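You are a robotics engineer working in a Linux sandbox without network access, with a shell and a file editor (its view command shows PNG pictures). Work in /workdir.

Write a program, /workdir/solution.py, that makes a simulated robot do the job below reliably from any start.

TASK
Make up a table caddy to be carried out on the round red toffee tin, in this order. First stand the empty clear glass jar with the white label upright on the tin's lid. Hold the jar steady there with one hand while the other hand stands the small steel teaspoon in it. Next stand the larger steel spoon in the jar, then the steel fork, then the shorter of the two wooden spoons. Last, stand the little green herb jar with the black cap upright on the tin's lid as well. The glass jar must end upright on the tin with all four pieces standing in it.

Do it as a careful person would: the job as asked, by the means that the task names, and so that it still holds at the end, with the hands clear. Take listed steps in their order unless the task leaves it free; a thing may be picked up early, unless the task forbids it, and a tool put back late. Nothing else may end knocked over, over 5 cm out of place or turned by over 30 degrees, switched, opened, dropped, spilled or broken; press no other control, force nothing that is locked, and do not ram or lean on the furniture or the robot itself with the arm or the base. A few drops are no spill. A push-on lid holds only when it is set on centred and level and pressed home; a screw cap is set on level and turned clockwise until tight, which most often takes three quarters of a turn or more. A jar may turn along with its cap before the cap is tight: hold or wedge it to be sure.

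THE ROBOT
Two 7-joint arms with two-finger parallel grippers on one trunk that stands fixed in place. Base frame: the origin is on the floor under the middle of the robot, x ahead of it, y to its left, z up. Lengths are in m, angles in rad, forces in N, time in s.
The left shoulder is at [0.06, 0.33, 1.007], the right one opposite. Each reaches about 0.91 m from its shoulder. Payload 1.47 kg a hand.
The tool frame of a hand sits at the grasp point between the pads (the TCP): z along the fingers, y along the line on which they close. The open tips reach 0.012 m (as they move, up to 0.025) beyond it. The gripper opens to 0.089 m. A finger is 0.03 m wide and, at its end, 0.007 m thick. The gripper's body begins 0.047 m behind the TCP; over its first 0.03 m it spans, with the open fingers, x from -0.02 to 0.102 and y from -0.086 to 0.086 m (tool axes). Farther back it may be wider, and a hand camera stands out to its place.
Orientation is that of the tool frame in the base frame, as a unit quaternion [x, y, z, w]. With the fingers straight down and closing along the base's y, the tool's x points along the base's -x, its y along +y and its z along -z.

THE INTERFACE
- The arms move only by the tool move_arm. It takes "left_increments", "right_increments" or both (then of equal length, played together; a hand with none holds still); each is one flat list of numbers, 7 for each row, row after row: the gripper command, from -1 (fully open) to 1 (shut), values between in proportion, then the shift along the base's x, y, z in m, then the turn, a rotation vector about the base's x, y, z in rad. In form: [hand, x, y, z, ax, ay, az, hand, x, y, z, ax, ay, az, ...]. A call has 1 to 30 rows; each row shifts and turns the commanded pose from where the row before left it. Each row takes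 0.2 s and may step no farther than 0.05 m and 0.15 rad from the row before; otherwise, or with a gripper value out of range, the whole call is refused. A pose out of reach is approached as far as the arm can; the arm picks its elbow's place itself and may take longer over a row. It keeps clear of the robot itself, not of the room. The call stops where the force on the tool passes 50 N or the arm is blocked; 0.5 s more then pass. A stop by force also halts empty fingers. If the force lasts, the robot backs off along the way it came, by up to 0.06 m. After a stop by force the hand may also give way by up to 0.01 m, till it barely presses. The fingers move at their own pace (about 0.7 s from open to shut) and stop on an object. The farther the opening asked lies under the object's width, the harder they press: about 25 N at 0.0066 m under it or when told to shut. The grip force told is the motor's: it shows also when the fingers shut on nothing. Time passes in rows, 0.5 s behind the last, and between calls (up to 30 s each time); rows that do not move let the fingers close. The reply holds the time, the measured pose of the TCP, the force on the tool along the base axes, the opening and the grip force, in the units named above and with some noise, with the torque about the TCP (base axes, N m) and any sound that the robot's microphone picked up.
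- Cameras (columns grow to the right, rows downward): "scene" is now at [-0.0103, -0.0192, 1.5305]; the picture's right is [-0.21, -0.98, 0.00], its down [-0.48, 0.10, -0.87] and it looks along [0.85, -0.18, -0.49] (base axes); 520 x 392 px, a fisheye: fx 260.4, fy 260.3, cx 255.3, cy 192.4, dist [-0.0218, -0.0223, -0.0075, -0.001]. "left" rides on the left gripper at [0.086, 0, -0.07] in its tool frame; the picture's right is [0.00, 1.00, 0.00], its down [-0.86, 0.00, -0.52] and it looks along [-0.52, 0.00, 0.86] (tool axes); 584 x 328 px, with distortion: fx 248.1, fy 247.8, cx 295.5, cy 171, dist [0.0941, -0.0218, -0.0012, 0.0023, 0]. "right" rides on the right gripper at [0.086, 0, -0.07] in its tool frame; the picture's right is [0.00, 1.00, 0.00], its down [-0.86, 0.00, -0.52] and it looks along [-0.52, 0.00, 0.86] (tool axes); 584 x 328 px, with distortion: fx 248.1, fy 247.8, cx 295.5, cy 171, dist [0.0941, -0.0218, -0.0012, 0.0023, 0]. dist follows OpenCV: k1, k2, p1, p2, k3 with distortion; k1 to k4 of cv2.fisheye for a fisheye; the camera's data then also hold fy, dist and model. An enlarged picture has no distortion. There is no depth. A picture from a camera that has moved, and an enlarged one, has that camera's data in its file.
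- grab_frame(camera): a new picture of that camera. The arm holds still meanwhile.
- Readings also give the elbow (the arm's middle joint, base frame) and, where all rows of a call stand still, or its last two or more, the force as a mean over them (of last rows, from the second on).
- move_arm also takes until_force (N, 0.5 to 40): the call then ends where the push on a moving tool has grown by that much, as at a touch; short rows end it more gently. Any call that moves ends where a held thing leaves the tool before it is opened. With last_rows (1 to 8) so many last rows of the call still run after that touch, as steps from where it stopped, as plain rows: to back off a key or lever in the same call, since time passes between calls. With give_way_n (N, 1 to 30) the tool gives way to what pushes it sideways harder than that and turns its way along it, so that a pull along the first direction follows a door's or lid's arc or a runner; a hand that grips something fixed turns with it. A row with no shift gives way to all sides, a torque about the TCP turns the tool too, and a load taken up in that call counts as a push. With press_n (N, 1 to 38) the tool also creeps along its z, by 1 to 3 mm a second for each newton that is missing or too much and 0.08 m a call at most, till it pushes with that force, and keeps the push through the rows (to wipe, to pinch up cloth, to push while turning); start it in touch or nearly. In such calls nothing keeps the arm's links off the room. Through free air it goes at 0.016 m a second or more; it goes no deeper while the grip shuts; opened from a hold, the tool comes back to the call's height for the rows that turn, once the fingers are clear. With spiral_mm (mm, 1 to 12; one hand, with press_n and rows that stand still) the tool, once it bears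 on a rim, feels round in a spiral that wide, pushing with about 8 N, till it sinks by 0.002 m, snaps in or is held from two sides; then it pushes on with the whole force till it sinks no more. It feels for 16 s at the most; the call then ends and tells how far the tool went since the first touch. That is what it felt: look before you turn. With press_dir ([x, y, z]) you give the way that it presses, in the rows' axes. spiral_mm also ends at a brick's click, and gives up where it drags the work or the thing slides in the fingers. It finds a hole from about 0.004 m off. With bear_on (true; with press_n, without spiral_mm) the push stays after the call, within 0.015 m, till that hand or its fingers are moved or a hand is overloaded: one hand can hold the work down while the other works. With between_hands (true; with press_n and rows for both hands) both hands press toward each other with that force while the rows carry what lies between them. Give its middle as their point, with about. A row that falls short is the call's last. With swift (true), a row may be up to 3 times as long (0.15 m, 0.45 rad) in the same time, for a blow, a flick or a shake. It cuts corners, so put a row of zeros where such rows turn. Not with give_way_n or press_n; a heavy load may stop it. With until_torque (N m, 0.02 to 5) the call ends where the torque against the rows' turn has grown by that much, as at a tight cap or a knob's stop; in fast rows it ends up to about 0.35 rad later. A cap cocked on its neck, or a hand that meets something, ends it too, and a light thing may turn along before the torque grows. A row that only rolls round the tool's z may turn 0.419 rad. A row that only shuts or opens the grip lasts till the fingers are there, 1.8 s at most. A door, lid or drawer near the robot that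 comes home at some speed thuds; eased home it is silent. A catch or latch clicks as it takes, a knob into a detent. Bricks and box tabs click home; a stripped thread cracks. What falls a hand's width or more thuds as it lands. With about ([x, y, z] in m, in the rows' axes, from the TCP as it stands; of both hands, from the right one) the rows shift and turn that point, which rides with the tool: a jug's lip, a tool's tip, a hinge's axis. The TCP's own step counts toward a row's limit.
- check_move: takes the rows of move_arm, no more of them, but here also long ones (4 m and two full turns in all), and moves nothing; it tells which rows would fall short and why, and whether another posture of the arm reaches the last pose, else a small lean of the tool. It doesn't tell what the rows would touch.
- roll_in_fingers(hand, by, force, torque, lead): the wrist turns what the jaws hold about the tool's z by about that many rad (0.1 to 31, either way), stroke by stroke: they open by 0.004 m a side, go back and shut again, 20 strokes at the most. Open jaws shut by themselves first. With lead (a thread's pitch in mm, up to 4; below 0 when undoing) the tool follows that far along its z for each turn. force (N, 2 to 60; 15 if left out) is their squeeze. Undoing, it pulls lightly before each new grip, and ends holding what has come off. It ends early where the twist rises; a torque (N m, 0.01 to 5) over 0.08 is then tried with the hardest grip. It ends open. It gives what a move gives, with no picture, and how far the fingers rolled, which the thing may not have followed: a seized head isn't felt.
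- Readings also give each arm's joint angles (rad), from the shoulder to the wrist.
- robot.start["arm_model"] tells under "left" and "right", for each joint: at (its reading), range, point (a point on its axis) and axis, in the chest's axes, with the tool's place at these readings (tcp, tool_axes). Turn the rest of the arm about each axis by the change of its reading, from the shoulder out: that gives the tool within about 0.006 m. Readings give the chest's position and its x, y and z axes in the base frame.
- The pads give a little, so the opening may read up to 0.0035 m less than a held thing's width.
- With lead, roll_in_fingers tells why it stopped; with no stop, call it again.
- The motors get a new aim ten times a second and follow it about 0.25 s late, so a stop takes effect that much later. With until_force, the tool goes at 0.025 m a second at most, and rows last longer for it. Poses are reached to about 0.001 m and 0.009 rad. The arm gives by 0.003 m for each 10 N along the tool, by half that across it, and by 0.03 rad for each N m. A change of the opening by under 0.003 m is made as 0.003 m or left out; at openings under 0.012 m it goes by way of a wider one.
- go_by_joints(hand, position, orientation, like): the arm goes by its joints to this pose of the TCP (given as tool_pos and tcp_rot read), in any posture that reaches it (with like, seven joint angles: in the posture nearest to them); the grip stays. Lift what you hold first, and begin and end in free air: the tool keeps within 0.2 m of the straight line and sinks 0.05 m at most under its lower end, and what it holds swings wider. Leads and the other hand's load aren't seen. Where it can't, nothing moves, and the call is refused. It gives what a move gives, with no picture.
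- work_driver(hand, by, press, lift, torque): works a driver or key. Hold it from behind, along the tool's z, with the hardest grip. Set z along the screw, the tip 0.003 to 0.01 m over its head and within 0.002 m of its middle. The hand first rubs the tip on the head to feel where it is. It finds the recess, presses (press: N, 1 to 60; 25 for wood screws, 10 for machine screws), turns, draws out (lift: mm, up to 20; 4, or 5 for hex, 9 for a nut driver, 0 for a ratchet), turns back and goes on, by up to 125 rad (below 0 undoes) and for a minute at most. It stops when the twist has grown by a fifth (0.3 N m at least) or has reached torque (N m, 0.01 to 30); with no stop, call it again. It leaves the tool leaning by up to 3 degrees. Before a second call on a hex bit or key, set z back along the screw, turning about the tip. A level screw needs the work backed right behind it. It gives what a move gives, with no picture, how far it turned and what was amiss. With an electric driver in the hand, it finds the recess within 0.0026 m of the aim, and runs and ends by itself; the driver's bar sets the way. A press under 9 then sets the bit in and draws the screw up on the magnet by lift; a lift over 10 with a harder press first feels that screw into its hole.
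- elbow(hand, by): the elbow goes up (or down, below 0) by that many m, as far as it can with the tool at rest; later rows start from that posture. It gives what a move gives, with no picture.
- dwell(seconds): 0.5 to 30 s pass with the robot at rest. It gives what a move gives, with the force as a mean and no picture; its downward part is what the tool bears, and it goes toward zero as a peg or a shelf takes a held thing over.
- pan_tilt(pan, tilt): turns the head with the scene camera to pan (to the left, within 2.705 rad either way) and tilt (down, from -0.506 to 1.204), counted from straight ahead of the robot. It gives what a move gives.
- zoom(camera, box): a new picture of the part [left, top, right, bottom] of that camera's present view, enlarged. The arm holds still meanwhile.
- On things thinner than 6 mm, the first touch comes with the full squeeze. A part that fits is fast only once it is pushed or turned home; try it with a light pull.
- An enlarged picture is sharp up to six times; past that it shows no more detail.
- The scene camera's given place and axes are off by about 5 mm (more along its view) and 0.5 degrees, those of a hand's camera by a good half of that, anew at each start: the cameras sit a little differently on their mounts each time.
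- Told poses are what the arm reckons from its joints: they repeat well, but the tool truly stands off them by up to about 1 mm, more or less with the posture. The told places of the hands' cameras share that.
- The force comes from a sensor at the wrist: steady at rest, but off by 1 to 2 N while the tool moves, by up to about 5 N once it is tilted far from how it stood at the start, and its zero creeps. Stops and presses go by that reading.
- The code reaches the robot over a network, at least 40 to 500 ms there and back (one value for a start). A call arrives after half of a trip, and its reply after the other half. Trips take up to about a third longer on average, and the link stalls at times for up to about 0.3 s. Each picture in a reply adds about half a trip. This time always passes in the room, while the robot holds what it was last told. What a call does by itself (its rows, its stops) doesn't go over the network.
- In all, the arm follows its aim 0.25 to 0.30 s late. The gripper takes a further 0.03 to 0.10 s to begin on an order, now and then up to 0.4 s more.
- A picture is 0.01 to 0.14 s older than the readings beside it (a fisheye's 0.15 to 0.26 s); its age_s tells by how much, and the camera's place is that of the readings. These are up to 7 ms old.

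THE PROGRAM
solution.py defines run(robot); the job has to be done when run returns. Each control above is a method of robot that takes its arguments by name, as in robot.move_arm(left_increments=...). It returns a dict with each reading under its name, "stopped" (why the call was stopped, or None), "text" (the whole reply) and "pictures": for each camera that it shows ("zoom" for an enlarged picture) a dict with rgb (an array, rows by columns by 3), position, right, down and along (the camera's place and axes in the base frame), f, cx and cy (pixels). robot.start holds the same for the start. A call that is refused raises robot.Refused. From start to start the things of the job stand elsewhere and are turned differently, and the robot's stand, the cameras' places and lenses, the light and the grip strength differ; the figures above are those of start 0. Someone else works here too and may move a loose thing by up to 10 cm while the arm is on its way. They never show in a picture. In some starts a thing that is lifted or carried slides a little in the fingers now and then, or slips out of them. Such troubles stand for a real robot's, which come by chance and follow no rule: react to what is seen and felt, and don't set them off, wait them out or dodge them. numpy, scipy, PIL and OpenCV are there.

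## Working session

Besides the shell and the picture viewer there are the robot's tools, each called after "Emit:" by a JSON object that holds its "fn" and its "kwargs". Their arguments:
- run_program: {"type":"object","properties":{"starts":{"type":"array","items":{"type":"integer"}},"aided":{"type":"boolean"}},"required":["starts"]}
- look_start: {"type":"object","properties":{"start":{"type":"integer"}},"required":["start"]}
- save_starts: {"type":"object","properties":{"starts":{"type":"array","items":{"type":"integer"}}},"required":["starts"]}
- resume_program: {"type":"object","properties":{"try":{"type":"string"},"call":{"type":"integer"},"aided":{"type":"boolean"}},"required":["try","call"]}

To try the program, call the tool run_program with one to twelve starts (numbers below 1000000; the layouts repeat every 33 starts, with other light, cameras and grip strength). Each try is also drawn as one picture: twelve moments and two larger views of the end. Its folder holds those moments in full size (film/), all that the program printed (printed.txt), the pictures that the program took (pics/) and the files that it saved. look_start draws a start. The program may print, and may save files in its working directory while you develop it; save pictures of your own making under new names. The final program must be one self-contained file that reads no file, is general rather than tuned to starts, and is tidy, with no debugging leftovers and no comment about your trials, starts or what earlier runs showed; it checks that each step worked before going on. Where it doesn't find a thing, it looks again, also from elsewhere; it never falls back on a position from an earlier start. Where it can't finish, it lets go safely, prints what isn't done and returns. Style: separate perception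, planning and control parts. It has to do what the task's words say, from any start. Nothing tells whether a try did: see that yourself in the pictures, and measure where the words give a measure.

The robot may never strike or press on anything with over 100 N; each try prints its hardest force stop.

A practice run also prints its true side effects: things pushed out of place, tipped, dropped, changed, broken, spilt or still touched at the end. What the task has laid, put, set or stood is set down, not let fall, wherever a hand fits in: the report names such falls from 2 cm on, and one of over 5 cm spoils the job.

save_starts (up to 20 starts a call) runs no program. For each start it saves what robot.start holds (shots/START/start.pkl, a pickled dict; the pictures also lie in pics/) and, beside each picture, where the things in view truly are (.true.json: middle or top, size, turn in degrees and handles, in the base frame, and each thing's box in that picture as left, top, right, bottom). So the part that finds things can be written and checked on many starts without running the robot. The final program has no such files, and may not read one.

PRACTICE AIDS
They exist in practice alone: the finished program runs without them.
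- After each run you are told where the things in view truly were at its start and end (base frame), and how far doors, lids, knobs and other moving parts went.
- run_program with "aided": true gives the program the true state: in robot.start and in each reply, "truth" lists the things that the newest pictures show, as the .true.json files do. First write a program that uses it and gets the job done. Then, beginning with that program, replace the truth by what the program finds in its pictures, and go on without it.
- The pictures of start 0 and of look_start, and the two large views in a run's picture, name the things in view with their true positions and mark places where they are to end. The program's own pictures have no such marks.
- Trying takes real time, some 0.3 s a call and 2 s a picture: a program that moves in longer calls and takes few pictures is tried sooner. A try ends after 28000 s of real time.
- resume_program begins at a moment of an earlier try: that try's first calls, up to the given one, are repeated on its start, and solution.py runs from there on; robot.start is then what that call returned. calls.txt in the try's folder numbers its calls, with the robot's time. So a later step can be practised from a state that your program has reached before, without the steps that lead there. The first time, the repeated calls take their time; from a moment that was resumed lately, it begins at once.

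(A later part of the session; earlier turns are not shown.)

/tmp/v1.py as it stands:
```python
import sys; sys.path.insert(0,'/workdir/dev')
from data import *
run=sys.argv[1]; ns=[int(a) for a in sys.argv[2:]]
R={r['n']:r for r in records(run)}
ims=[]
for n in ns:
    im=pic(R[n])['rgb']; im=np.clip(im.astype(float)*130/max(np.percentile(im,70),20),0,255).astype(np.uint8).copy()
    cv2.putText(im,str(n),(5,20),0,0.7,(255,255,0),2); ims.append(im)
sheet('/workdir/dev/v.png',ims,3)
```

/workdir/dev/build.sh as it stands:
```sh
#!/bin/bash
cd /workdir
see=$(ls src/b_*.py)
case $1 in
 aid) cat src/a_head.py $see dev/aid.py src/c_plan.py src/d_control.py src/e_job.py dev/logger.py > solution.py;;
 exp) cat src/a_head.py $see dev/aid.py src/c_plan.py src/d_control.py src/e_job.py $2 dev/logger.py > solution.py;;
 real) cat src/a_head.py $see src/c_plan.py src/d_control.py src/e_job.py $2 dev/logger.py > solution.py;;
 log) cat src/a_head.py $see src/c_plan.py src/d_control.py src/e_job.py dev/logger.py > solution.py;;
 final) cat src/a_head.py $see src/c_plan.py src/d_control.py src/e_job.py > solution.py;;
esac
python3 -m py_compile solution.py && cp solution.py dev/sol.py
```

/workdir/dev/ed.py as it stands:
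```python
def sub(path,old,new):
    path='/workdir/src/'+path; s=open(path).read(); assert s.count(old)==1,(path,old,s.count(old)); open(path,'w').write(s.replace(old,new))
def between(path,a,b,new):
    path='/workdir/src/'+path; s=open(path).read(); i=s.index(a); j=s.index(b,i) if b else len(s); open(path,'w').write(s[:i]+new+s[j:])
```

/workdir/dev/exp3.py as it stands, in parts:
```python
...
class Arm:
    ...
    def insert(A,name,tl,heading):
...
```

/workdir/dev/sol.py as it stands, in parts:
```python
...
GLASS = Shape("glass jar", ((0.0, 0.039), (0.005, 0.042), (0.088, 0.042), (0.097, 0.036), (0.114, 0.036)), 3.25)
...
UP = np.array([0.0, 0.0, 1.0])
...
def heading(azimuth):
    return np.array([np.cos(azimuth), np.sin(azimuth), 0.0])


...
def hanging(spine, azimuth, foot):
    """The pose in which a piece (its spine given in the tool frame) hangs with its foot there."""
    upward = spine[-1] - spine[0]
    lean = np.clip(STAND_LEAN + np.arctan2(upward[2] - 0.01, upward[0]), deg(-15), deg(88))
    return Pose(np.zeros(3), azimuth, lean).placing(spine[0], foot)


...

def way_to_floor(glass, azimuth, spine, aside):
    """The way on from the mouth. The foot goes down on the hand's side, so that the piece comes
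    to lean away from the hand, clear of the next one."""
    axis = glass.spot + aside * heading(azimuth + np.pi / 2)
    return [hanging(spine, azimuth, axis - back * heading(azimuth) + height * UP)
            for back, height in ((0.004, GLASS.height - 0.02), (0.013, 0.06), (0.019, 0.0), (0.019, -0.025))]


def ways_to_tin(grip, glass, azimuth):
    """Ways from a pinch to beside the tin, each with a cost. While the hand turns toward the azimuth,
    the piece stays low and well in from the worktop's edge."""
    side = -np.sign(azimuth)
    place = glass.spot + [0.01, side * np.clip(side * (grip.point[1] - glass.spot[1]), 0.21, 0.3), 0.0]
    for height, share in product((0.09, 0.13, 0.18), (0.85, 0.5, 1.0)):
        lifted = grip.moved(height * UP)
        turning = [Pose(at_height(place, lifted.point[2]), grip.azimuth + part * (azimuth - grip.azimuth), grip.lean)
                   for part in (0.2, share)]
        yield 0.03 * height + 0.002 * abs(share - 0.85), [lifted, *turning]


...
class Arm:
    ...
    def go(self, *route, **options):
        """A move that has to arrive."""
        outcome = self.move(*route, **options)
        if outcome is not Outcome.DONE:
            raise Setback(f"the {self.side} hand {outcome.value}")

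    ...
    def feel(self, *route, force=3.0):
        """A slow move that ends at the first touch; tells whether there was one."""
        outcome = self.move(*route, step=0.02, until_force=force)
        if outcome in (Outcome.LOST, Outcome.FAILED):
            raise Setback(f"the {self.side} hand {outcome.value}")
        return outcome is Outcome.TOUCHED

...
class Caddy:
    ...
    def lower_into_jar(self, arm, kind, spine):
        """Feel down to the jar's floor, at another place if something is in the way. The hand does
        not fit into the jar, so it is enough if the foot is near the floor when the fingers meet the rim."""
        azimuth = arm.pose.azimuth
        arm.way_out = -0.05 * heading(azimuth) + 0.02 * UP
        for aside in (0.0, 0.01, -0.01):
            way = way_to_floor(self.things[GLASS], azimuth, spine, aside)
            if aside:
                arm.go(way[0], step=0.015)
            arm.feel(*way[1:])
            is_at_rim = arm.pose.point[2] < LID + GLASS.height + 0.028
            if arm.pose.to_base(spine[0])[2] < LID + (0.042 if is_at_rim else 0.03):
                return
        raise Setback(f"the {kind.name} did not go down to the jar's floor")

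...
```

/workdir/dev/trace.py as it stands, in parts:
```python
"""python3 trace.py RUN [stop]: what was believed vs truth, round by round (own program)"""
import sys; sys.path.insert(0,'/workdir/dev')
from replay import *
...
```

Emit:
{"fn": "resume_program", "kwargs": {"try": "021_start163", "call": 111, "aided": true}}

```text
start 163: the program ran to its end; ended at 353 s after 18 calls; force stops 0; side effects: fork is still touched; picture: runs/022_start163/film.png
truly, at the start (base frame, m): glass jar middle [0.734, -0.186, 0.967], turned -98.0 degrees; tin of toffees middle [0.48, -0.03, 0.949], turned -90.0 degrees; teaspoon middle [0.582, -0.198, 0.917], turned -171.0 degrees; glass jar top [0.734, -0.186, 0.914], turned -98.0 degrees; spoon middle [0.455, 0.19, 0.919], turned -90.0 degrees; fork middle [0.52, 0.2, 0.921], turned -90.0 degrees; short wooden spoon middle [0.39, 0.2, 0.916], turned 0.0 degrees; spice jar middle [0.45, -0.158, 0.959], turned 176.0 degrees; blender plug middle [0.612, 0.107, 0.927], turned -58.0 degrees; salt lid middle [0.678, -0.062, 1.048], turned -142.0 degrees; salt canister middle [0.678, -0.062, 0.981], turned -142.0 degrees; scouring sponge middle [0.58, 0.36, 0.924]; tomato middle [0.654, 0.324, 0.954], turned 110.0 degrees; lime middle [0.696, 0.262, 0.96], turned -89.0 degrees; courgette middle [0.731, 0.182, 0.95], turned -90.0 degrees
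truly, at the end (base frame, m): glass jar middle [0.502, 0.01, 1.045], turned -85.0 degrees; tin of toffees middle [0.48, -0.03, 0.949], turned -90.0 degrees; teaspoon middle [0.516, 0.011, 1.055], turned -85.0 degrees; glass jar top [0.502, 0.01, 0.992], turned -85.0 degrees; spoon middle [0.516, -0.007, 1.076], turned 177.0 degrees; fork middle [0.513, -0.008, 1.18], turned 117.0 degrees; short wooden spoon middle [0.39, 0.2, 0.916], turned 0.0 degrees; spice jar middle [0.45, -0.158, 0.959], turned 176.0 degrees; salt lid middle [0.678, -0.062, 1.048], turned -142.0 degrees; salt canister middle [0.678, -0.062, 0.981], turned -142.0 degrees; blender plug middle [0.612, 0.107, 0.927], turned -58.0 degrees; tomato middle [0.757, 0.19, 1.12], turned 61.0 degrees; blender button middle [0.842, -0.037, 1.213], slid to -0.0 (shut 0.0, open 0.002); icing sugar tub middle [0.745, -0.047, 0.974], turned -120.0 degrees; front left ring knob middle [0.364, -0.402, 0.812], turned to 0.0 degrees (shut 0.0, open 180.0); front right ring knob middle [0.364, -0.474, 0.812], turned to 0.0 degrees (shut 0.0, open 180.0)
truly, parts that move: cutlery drawer slides from 0 (shut) to 370 (open) mm: 0 at the start, 0 to 0 on the way, 0 at the end; front left ring knob turns from 0 (shut) to 180 (open) degrees: 0 at the start, 0 to 0 on the way, 0 at the end; front right ring knob turns from 0 (shut) to 180 (open) degrees: 0 at the start, 0 to 0 on the way, 0 at the end; rear left ring knob turns from 0 (shut) to 180 (open) degrees: 0 at the start, 0 to 0 on the way, 0 at the end; rear right ring knob turns from 0 (shut) to 180 (open) degrees: 0 at the start, 0 to 0 on the way, 0 at the end; utensil drawer slides from 0 (shut) to 370 (open) mm: 0 at the start, 0 to 0 on the way, 0 at the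 end; blender button slides from 0 (shut) to 2 (open) mm: -0 at the start, -0 to -0 on the way, -0 at the end
start tcp [ 0.517 -0.008  1.218] foot back 0.005 aside 0.004 h 0.094 [('glass', [0.504, 0.007, 1.045], 0), ('teasp', [0.513, 0.005, 1.053], 63), ('spoon', [0.513, -0.002, 1.072], 59), ('fork', [0.521, -0.016, 1.176], 82)]
A tcp [0.5   0.015 1.126] foot back 0.032 aside -0.000 h 0.002 [('glass', [0.502, 0.012, 1.045], 0), ('teasp', [0.511, 0.01, 1.053], 63), ('spoon', [0.511, -0.002, 1.074], 68), ('fork', [0.501, 0.013, 1.087], 75)]
B tcp [0.523 0.009 1.119] foot back 0.016 aside 0.018 h -0.006 [('glass', [0.515, 0.016, 1.045], 0), ('teasp', [0.528, 0.014, 1.055], 77), ('spoon', [0.524, -0.006, 1.077], 70), ('fork', [0.523, 0.011, 1.081], 70)]
C tcp [ 0.491 -0.008  1.122] foot back 0.016 aside -0.019 h -0.003 [('glass', [0.499, 0.014, 1.045], 0), ('teasp', [0.513, 0.014, 1.055], 76), ('spoon', [0.517, 0.001, 1.078], 69), ('fork', [0.491, -0.007, 1.083], 71)]
old tcp [0.505 0.003 1.119] foot back 0.019 aside -0.001 h -0.005 [('glass', [0.502, 0.01, 1.045], 0), ('teasp', [0.516, 0.011, 1.054], 74), ('spoon', [0.517, -0.008, 1.077], 68), ('fork', [0.504, 0.004, 1.081], 70)]
```

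```bash
cd /workdir/dev; cat > /tmp/e1.py <<'E'
import sys; sys.path.insert(0,'/workdir/dev')
from ed import *
between('c_plan.py','def way_to_floor(','def ways_to_tin(','''def ways_to_floor(glass, azimuth, spine):
    """Ways on from the mouth, best first. The foot goes down on the hand's side, so that the piece
    comes to lean away from the hand, clear of the next one."""
    for back, aside in ((0.019, 0.0), (0.032, 0.0), (0.016, 0.018), (0.016, -0.018)):
        axis = glass.spot + aside * heading(azimuth + np.pi / 2)
        yield [hanging(spine, azimuth, axis - share * back * heading(azimuth) + height * UP)
               for share, height in ((0.3, GLASS.height - 0.02), (0.8, 0.06), (1.0, 0.03), (1.0, -0.025))]


''')
sub('e_job.py','''        for aside in (0.0, 0.01, -0.01):
            way = way_to_floor(self.things[GLASS], azimuth, spine, aside)
            if aside:
                arm.go(way[0], step=0.015)
            arm.feel(*way[1:])
''','''        for is_retry, (mouth, *way) in enumerate(ways_to_floor(self.things[GLASS], azimuth, spine)):
            if is_retry:
                arm.go(mouth, step=0.015)
            arm.feel(*way)
''')
E
cat ed.py; python3 /tmp/e1.py; grep -n "way_to_floor" -r . ../src --include=*.py | grep -v sol.py; cat ../runs/021_start137/printed.txt; python3 lg.py 021_start137 40 200 teaspoon | grep -v "set_openi<go_over\|go_by_" | cut -c1-150
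```

```text
def sub(path,old,new):
    path='/workdir/src/'+path; s=open(path).read(); assert s.count(old)==1,(path,old,s.count(old)); open(path,'w').write(s.replace(old,new))
def between(path,a,b,new):
    path='/workdir/src/'+path; s=open(path).read(); i=s.index(a); j=s.index(b,i) if b else len(s); open(path,'w').write(s[:i]+new+s[j:])
Setback: there is no way to the teaspoon.
Setback: the teaspoon is not where it was seen.
Setback: the teaspoon is not to be seen.
Setback: the right hand lost its load.
The caddy is made up.
40 move_a park<clear_han t104 R(0.331 -0.420 1.150|   0 17) g88.8 F[0, 0, 0]
42 zoom zoom<close_up [teasp [0.53, -0.18, 0.917] 0]
43 zoom zoom<close_up [teasp [0.53, -0.18, 0.917] 0]
44 zoom zoom<close_up [teasp [0.53, -0.18, 0.917] 0]
45 move_a go<go_over t110 R(0.421 -0.225 1.166|   0 31) g88.8 F[0, -1, 0]
46 zoom zoom<hand_view [teasp [0.53, -0.18, 0.917] 0]
47 move_a park<stand_pie t118 R(0.329 -0.419 1.150|   0 17) g88.8 F[0, 0, 0]
48 zoom zoom<close_up [teasp [0.53, -0.18, 0.917] 0]
49 zoom zoom<close_up [teasp [0.53, -0.18, 0.917] 0]
50 zoom zoom<close_up [teasp [0.53, -0.18, 0.917] 0]
51 move_a go<go_over t123 R(0.419 -0.227 1.165|  -0 31) g88.8 F[0, 0, 0]
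52 zoom zoom<hand_view [teasp [0.53, -0.18, 0.917] 0]
53 move_a go<go_over t126 R(0.623 -0.149 1.166|   0 31) g88.8 F[0, 0, 0]
54 zoom zoom<hand_view [teasp [0.53, -0.18, 0.917] 0]
55 move_a go<go_over t128 R(0.482 -0.160 1.165|   0 31) g88.8 F[0, 0, 0]
56 zoom zoom<hand_view [teasp [0.53, -0.18, 0.917] 0]
57 move_a park<go_over t131 R(0.330 -0.420 1.150|   0 18) g88.8 F[0, -1, 0]
58 move_a go<go_over t134 L(0.463 0.220 1.165|   0 31) g88.8 F[0, 0, 0]
59 zoom zoom<hand_view [teasp [0.53, -0.18, 0.917] 0]
60 move_a park<go_over t148 L(0.331 0.420 1.150|   0 17) g88.8 F[0, 0, 0]
61 move_a go<go_over t153 R(0.731 -0.034 1.166|  -0 31) g88.8 F[0, -1, 0]
62 zoom zoom<hand_view [teasp [0.53, -0.18, 0.917] 0]
63 move_a park<go_over t170 R(0.329 -0.420 1.149|   0 18) g88.8 F[0, 0, 0]
64 move_a go<go_over t174 L(0.635 0.015 1.166|  -0 31) g88.8 F[0, 0, -1]
65 zoom zoom<hand_view [teasp [0.53, -0.18, 0.917] 0]
66 move_a park<stand_pie t191 L(0.330 0.419 1.150|   0 17) g88.8 F[0, 0, 0]
67 move_a set_openi<hover_ove t204 L(0.330 0.419 1.150|   0 17) g29.5 F[0, 0, 0]
68 move_a go<hover_ove t207 L(0.612 0.025 1.114|  -9  9) g29.5 F[0, 0, 0]
69 move_a go<creep t212 L(0.611 0.025 1.024|  -9  8) g29.5 F[0, 0, 0]
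70 zoom zoom<hand_view [teasp [0.53, -0.18, 0.917] 0]
71 move_a park<clear_han t214 L(0.612 0.025 1.115|  -8  8) g29.5 F[0, 0, 0]
72 move_a park<clear_han t217 L(0.330 0.420 1.150|  -0 17) g29.5 F[0, 0, 0]
73 zoom zoom<close_up [teasp [0.53, -0.18, 0.917] 0]
74 zoom zoom<close_up [teasp [0.53, -0.18, 0.917] 0]
75 zoom zoom<close_up [teasp [0.53, -0.18, 0.917] 0]
77 move_a go<go_over t225 L(0.597 0.023 1.186|   0 31) g88.3 F[0, 0, 0]
78 zoom zoom<hand_view [teasp [0.53, -0.18, 0.917] 0]
79 move_a park<go_over t228 L(0.401 0.339 1.180|  -0 31) g88.3 F[0, 0, 0]
81 move_a go<go_over t234 R(0.622 -0.151 1.166|  -0 31) g88.8 F[0, 0, 0]
82 zoom zoom<hand_view [teasp [0.53, -0.18, 0.917] 0]
83 move_a go<go_over t236 R(0.483 -0.160 1.165|  -0 31) g88.8 F[0, 0, 0]
84 zoom zoom<hand_view [teasp [0.53, -0.18, 0.917] 0]
85 move_a park<go_over t238 R(0.330 -0.420 1.151|   0 17) g88.8 F[1, 0, 0]
86 move_a go<go_over t241 L(0.461 0.220 1.166|   0 31) g88.3 F[0, 0, 0]
87 zoom zoom<hand_view [teasp [0.53, -0.18, 0.917] 0]
88 move_a park<go_over t244 L(0.331 0.419 1.149|  -0 18) g88.3 F[0, 0, 0]
89 move_a go<go_over t247 R(0.644 -0.340 1.165|  -0 31) g88.8 F[0, 0, 0]
90 zoom zoom<hand_view [teasp [0.53, -0.18, 0.917] 0]
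91 move_a go<go_over t249 R(0.443 -0.380 1.165|  -0 31) g88.8 F[1, 0, 0]
92 zoom zoom<hand_view [teasp [0.53, -0.18, 0.917] 0]
93 move_a go<go_over t252 R(0.383 -0.120 1.167|  -0 31) g88.8 F[1, 0, 0]
94 zoom zoom<hand_view [teasp [0.53, -0.18, 0.917] 0]
95 move_a park<go_over t255 R(0.331 -0.420 1.150|   0 17) g88.8 F[0, 0, 0]
96 move_a go<go_over t260 L(0.462 0.020 1.165|  -0 31) g88.3 F[0, 0, 0]
97 zoom zoom<hand_view [teasp [0.53, -0.18, 0.917] 0]
98 move_a go<go_over t263 L(0.444 0.359 1.165|   0 31) g88.3 F[0, 0, 0]
99 zoom zoom<hand_view [teasp [0.53, -0.18, 0.917] 0]
100 move_a park<go_over t275 L(0.330 0.420 1.150|  -0 17) g88.3 F[1, 0, 0]
101 move_a go<go_over t279 R(0.709 -0.017 1.167|  -0 31) g88.8 F[0, 0, 1]
102 zoom zoom<hand_view [teasp [0.53, -0.18, 0.917] 0]
103 move_a park<clear_han t293 R(0.330 -0.420 1.148|   0 17) g88.8 F[0, 0, 0]
104 zoom zoom<close_up [teasp [0.53, -0.18, 0.917] 0]
105 zoom zoom<close_up [teasp [0.53, -0.18, 0.917] 0]
106 zoom zoom<close_up [teasp [0.53, -0.18, 0.917] 0]
107 move_a go<go_over t298 L(0.597 0.022 1.166|   1 31) g88.3 F[0, 0, 0]
108 zoom zoom<hand_view [teasp [0.53, -0.18, 0.917] 0]
109 move_a park<go_over t302 L(0.330 0.421 1.150|  -1 18) g88.3 F[0, 0, 0]
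110 move_a go<go_over t306 R(0.622 -0.151 1.166|  -0 31) g88.8 F[0, 0, 0]
111 zoom zoom<hand_view [teasp [0.53, -0.18, 0.917] 0]
112 move_a go<go_over t309 R(0.483 -0.159 1.165|  -0 31) g88.8 F[0, 0, 1]
113 zoom zoom<hand_view [teasp [0.53, -0.18, 0.917] 0]
114 move_a park<go_over t311 R(0.330 -0.420 1.150|  -0 17) g88.8 F[0, 0, 0]
115 move_a go<go_over t314 L(0.463 0.221 1.166|   0 31) g88.3 F[0, 0, 0]
116 zoom zoom<hand_view [teasp [0.53, -0.18, 0.917] 0]
117 move_a park<go_over t317 L(0.330 0.420 1.151|   0 17) g88.3 F[0, 0, 0]
118 move_a go<go_over t321 R(0.641 -0.340 1.165|  -0 31) g88.8 F[1, 0, 0]
119 zoom zoom<hand_view [teasp [0.53, -0.18, 0.917] 0]
120 move_a go<go_over t324 R(0.444 -0.380 1.166|   0 31) g88.8 F[0, 0, 0]
121 zoom zoom<hand_view [teasp [0.53, -0.18, 0.917] 0]
122 move_a go<go_over t327 R(0.383 -0.121 1.165|  -0 31) g88.8 F[0, 0, 0]
123 zoom zoom<hand_view [teasp [0.53, -0.18, 0.917] 0]
124 move_a park<go_over t331 R(0.330 -0.420 1.150|   0 17) g88.8 F[0, 0, 0]
125 move_a go<go_over t335 L(0.462 0.021 1.164|   0 31) g88.3 F[0, 0, 0]
126 zoom zoom<hand_view [teasp [0.53, -0.18, 0.917] 0]
127 move_a go<go_over t339 L(0.444 0.358 1.167|   0 31) g88.3 F[0, 0, 0]
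128 zoom zoom<hand_view [teasp [0.53, -0.18, 0.917] 0]
129 move_a park<go_over t351 L(0.329 0.421 1.149|  -0 17) g88.3 F[0, 0, 0]
130 move_a go<go_over t356 R(0.711 -0.017 1.167|  -0 31) g88.8 F[0, 0, 0]
131 zoom zoom<hand_view [teasp [0.53, -0.18, 0.917] 0]
132 move_a go<go_over t370 R(0.536 -0.074 1.164|  -0 31) g88.8 F[0, 0, 0]
133 zoom zoom<hand_view [teasp [0.53, -0.18, 0.917] 0]
134 move_a go<go_over t383 R(0.431 -0.229 1.166|   0 31) g88.8 F[1, 0, 0]
135 zoom zoom<hand_view [teasp [0.53, -0.18, 0.917] 0]
136 move_a park<stand_pie t385 R(0.330 -0.421 1.150|   0 17) g88.8 F[1, 0, 0]
138 move_a set_openi<hover_ove t389 R(0.330 -0.420 1.150|  -0 17) g29.5 F[0, 0, 0]
139 move_a go<hover_ove t393 R(0.495 -0.218 1.115| -85 20) g29.5 F[0, 0, 0]
140 move_a go<creep t397 R(0.494 -0.219 1.023| -85 20) g29.5 F[0, 0, 0]
141 zoom zoom<hand_view [teasp [0.53, -0.18, 0.917] 0]
142 move_a set_openi<press_on_ t398 R(0.494 -0.219 1.023| -85 20) g0.0 F[0, 0, 0]
143 move_a feel<press_on_ t403 R(0.481 -0.222 0.938| -89 20) g0.0 F[0, 0, 0] STOP stopped in row 6 (right hand
144 move_a slide_int<stand_pie t406 R(0.530 -0.188 0.937| -89 20) g0.0 F[-4, -2, 8]
145 move_a park<clear_han t408 R(0.531 -0.188 1.112| -89 20) g0.0 F[0, 0, 0]
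146 move_a park<clear_han t412 R(0.330 -0.419 1.150|   0 17) g0.0 F[0, 0, 0]
147 zoom zoom<close_up [teasp [0.587, -0.177, 0.917] -1]
148 zoom zoom<close_up [teasp [0.587, -0.177, 0.917] -1]
149 zoom zoom<close_up [teasp [0.587, -0.177, 0.917] -1]
151 move_a go<go_over t418 R(0.418 -0.232 1.167|  -0 31) g88.8 F[1, 0, 0]
152 zoom zoom<hand_view [teasp [0.587, -0.177, 0.917] -1]
153 move_a go<go_over t425 R(0.553 -0.177 1.165|  -0 31) g88.8 F[0, 0, 0]
154 zoom zoom<hand_view [teasp [0.587, -0.177, 0.917] -1]
155 move_a park<stand_pie t433 R(0.330 -0.419 1.151|   0 18) g88.8 F[0, 0, 0]
156 move_a go<go_over t438 L(0.444 -0.025 1.198|  -0 31) g88.3 F[0, 0, 0]
157 zoom zoom<hand_view [teasp [0.587, -0.177, 0.917] -1]
158 move_a park<fetch_tea t443 L(0.331 0.420 1.150|   0 17) g88.3 F[0, 0, 0]
159 move_a go<steady_gl t447 L(0.472 0.112 1.115| -85 85) g88.3 F[0, -1, 0]
160 elbow raise_elb<steady_gl t449 L(0.472 0.112 1.115| -85 85) g88.3 F[0, -1, -1]
161 move_a go<steady_gl t450 L(0.477 0.051 1.034| -85 85) g88.3 F[0, -1, -1]
162 zoom zoom<close_up [teasp [0.587, -0.177, 0.917] -1]
163 move_a go<creep t454 L(0.485 -0.019 1.035| -85 85) g88.3 F[-1, -1, -1]
164 move_a set_openi<take t456 L(0.484 -0.019 1.035| -85 85) g84.8 F[0, 0, 0]
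165 move_a set_openi<hover_ove t457 R(0.330 -0.419 1.150|   0 18) g29.5 F[0, 0, 0]
166 move_a go<hover_ove t462 R(0.550 -0.173 1.115| 176 17) g29.5 F[0, -1, 0]
167 move_a go<creep t467 R(0.551 -0.172 1.023| 176 17) g29.5 F[0, 0, 0]
168 zoom zoom<hand_view [teasp [0.587, -0.177, 0.917] -1]
169 move_a feel<pinch_pie t472 R(0.548 -0.177 0.937| 179 17) g29.5 F[0, 0, 1] STOP stopped in row 6 (right hand
170 move_a set_openi<take t473 R(0.548 -0.177 0.938| 179 17) g8.4 F[0, 0, 0]
171 move_a go<pick_up_p t474 R(0.547 -0.178 1.020| 179 17) g0.0 F[0, 0, 0] STOP stopped in row 5 (right hand
172 move_a park<clear_han t476 R(0.547 -0.178 1.115| 179 17) g0.0 F[0, 0, 0]
173 move_a park<clear_han t482 R(0.331 -0.419 1.151|  -0 17) g0.0 F[1, 0, 0]
174 move_a set_openi<let_go t483 L(0.484 -0.019 1.035| -85 85) g88.8 F[-1, -1, -1]
175 move_a park<clear_han t486 L(0.477 0.070 1.034| -85 85) g88.8 F[-1, -1, -1]
176 move_a park<clear_han t488 L(0.476 0.071 1.116| -85 85) g88.8 F[-1, -1, -1]
177 move_a park<clear_han t493 L(0.329 0.420 1.151|  -0 17) g88.8 F[0, 0, 0]
178 zoom zoom<close_up [teasp [0.578, -0.179, 0.917] 0]
179 zoom zoom<close_up [teasp [0.578, -0.179, 0.917] 0]
180 zoom zoom<close_up [teasp [0.578, -0.179, 0.917] 0]
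182 move_a go<go_over t499 R(0.548 -0.178 1.167|  -0 31) g88.3 F[0, 0, 0]
183 zoom zoom<hand_view [teasp [0.578, -0.179, 0.917] 0]
184 move_a park<stand_pie t508 R(0.331 -0.419 1.149|   0 17) g88.3 F[1, 0, 0]
185 move_a go<go_over t512 L(0.448 -0.025 1.198|   0 31) g88.8 F[0, 0, 0]
186 zoom zoom<hand_view [teasp [0.578, -0.179, 0.917] 0]
187 move_a park<fetch_tea t516 L(0.330 0.420 1.149|  -0 17) g88.8 F[0, 0, 0]
188 move_a go<steady_gl t521 L(0.485 0.108 1.115| -89 85) g88.8 F[0, -1, 0]
189 move_a go<steady_gl t522 L(0.485 0.048 1.034| -90 85) g88.8 F[-1, -1, 0]
190 zoom zoom<close_up [teasp [0.578, -0.179, 0.917] 0]
191 move_a go<creep t526 L(0.486 -0.021 1.035| -90 85) g88.8 F[-1, 0, 0]
192 move_a set_openi<take t529 L(0.487 -0.021 1.035| -90 85) g83.5 F[-1, -1, 0]
193 move_a set_openi<hover_ove t530 R(0.331 -0.419 1.149|   0 17) g30.4 F[1, 0, 0]
194 move_a go<hover_ove t536 R(0.539 -0.177 1.114| 179 17) g30.4 F[0, 0, 0]
195 move_a go<creep t540 R(0.541 -0.177 1.024| 178 17) g30.4 F[0, 0, 0]
196 zoom zoom<hand_view [teasp [0.578, -0.179, 0.917] 0]
197 move_a feel<pinch_pie t545 R(0.537 -0.179 0.938| 179 17) g30.4 F[0, 0, 1] STOP stopped in row 6 (right hand
198 move_a set_openi<take t546 R(0.537 -0.179 0.938| 179 17) g8.4 F[0, 0, 0]
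199 move_a go<pick_up_p t548 R(0.537 -0.178 1.028| 179 17) g8.4 F[0, 0, -1]
```

```bash
cd /workdir/dev; ./build.sh log; python3 /tmp/v1.py 021_start137 42 46 56 84 135 141; cat trace.py replay.py
```

```text
"""python3 trace.py RUN [stop]: what was believed vs truth, round by round (own program)"""
import sys; sys.path.insert(0,'/workdir/dev')
from replay import *
def trace(run,stop=None,own=True):
    m=module(run if own else None); r=Replay(run,stop); C=m.Caddy(r)
    NM={m.TIN:'tin of toffees',m.GLASS:'glass jar',m.HERB:'spice jar',m.SALT:'salt canister',**{k:k.name for k in m.KINDS}}
    def T(w):
        t={x['name']:x for e in r.L[:r.n+1] for x in e.get('truth',[]) if 'centre' in x}.get(NM[w])
        return None if not t else (t['centre'],(t['yaw']+(90 if w is m.WOODEN_SPOON else 0))%360)
    def err(th):
        if th is None: return 'None'
        t=T(th.what); 
        if t is None: return tx(th)
        d=np.hypot(*(th.spot[:2]-t[0][:2]))*1e3; dy=abs((np.degrees(th.yaw)-t[1]+180)%360-180) if isinstance(th,m.Piece) else 0
        return '%s ok%.0f'%(th.what.name[:5],d) if d<8 and dy<6 else tx(th)+' TRUE(%.3f %.3f %.2f|%.0f)'%(*t[0],t[1])
    p0=m.Sight.pieces
    def pieces(s,wanted,*a):
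        f=p0(s,wanted,*a)
        if wanted in f: print(r.n,'  fit',err(f[wanted].thing),'%.1f'%f[wanted].rating)
        return f
    m.Sight.pieces=pieces
    c0=m.Sight.close_look
    def cl(s,arm,thing,*a):
        t=c0(s,arm,thing,*a)
        if t is None or 'ok' not in err(t): print(r.n,'  close',err(t))
        return t
    m.Sight.close_look=cl
    s0=C.take_step
    def ts(step): print(r.n,'STEP',step.name); s0(step)
    C.take_step=ts
    s1=C.slide_into_the_open
    def sl(*a): print(r.n,'  slide'); s1(*a)
    C.slide_into_the_open=sl
    try: C.make()
    except End as e: print('end',r.n,e)
    return m,C,r
if __name__=='__main__': trace(sys.argv[1],int(sys.argv[2]) if len(sys.argv)>2 else None)
"""replay a logged run through a program: python3 replay.py RUN [own|cur] -> import and use"""
import sys,glob,importlib.util,json,pickle,numpy as np
from common import *
from lg import log,shots,fn
class End(Exception): pass
class Replay:
    class Refused(Exception): pass
    def __init__(s,run,stop=None,hook=None):
        s.L=log(run); s.P={e['n']:p for e,p,l in shots(run)}; s.n=0; s.stop=stop; s.hook=hook
        s.start=dict(s.L[0]); k=int(run.split('start')[1])
        if 'arm_model' not in s.start: s.start['arm_model']=start(k if k<36 else k%33)['arm_model']
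    def __getattr__(s,name):
        def f(**k):
            s.n+=1
            if s.n>=len(s.L) or (s.stop and s.n>s.stop): raise End()
            e=dict(s.L[s.n])
            if e['call']!=name: raise End(f'diverged at {s.n}: {name} vs {e["call"]}')
            e['pictures']={e['pics'][0]:load(s.P[s.n])} if e['pics'] else {}
            if s.hook: s.hook(s.n)
            return e
        return f
def module(run=None):
    path=glob.glob(f'/workdir/runs/{run}*')[0]+'/solution.py' if run else '/workdir/dev/sol.py'
    spec=importlib.util.spec_from_file_location('prog',path); m=importlib.util.module_from_spec(spec); sys.modules['prog']=m; spec.loader.exec_module(m); return m
def tx(t): return 'None' if t is None else '%s(%.3f %.3f %.2f|%.0f%s)'%(t.what.name,*t.spot,np.degrees(t.yaw)%360,' F' if t.fallen and hasattr(t,'shape') else '')
def play(run,stop=None,own=True,verbose=True,m=None):
    m=m or module(run if own else None); r=Replay(run,stop); C=m.Caddy(r)
    if verbose:
        s0=m.search
        def search(*a,**k):
            f=s0(*a,**k); print('   n',r.n,'search',tx(f.thing),'%.1f'%f.rating); return f
        m.search=search
    try: C.make()
    except End as e: print('end',r.n,e)
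    return m,C,r
if __name__=='__main__':
    play(sys.argv[1],int(sys.argv[2]) if len(sys.argv)>2 else None)
```

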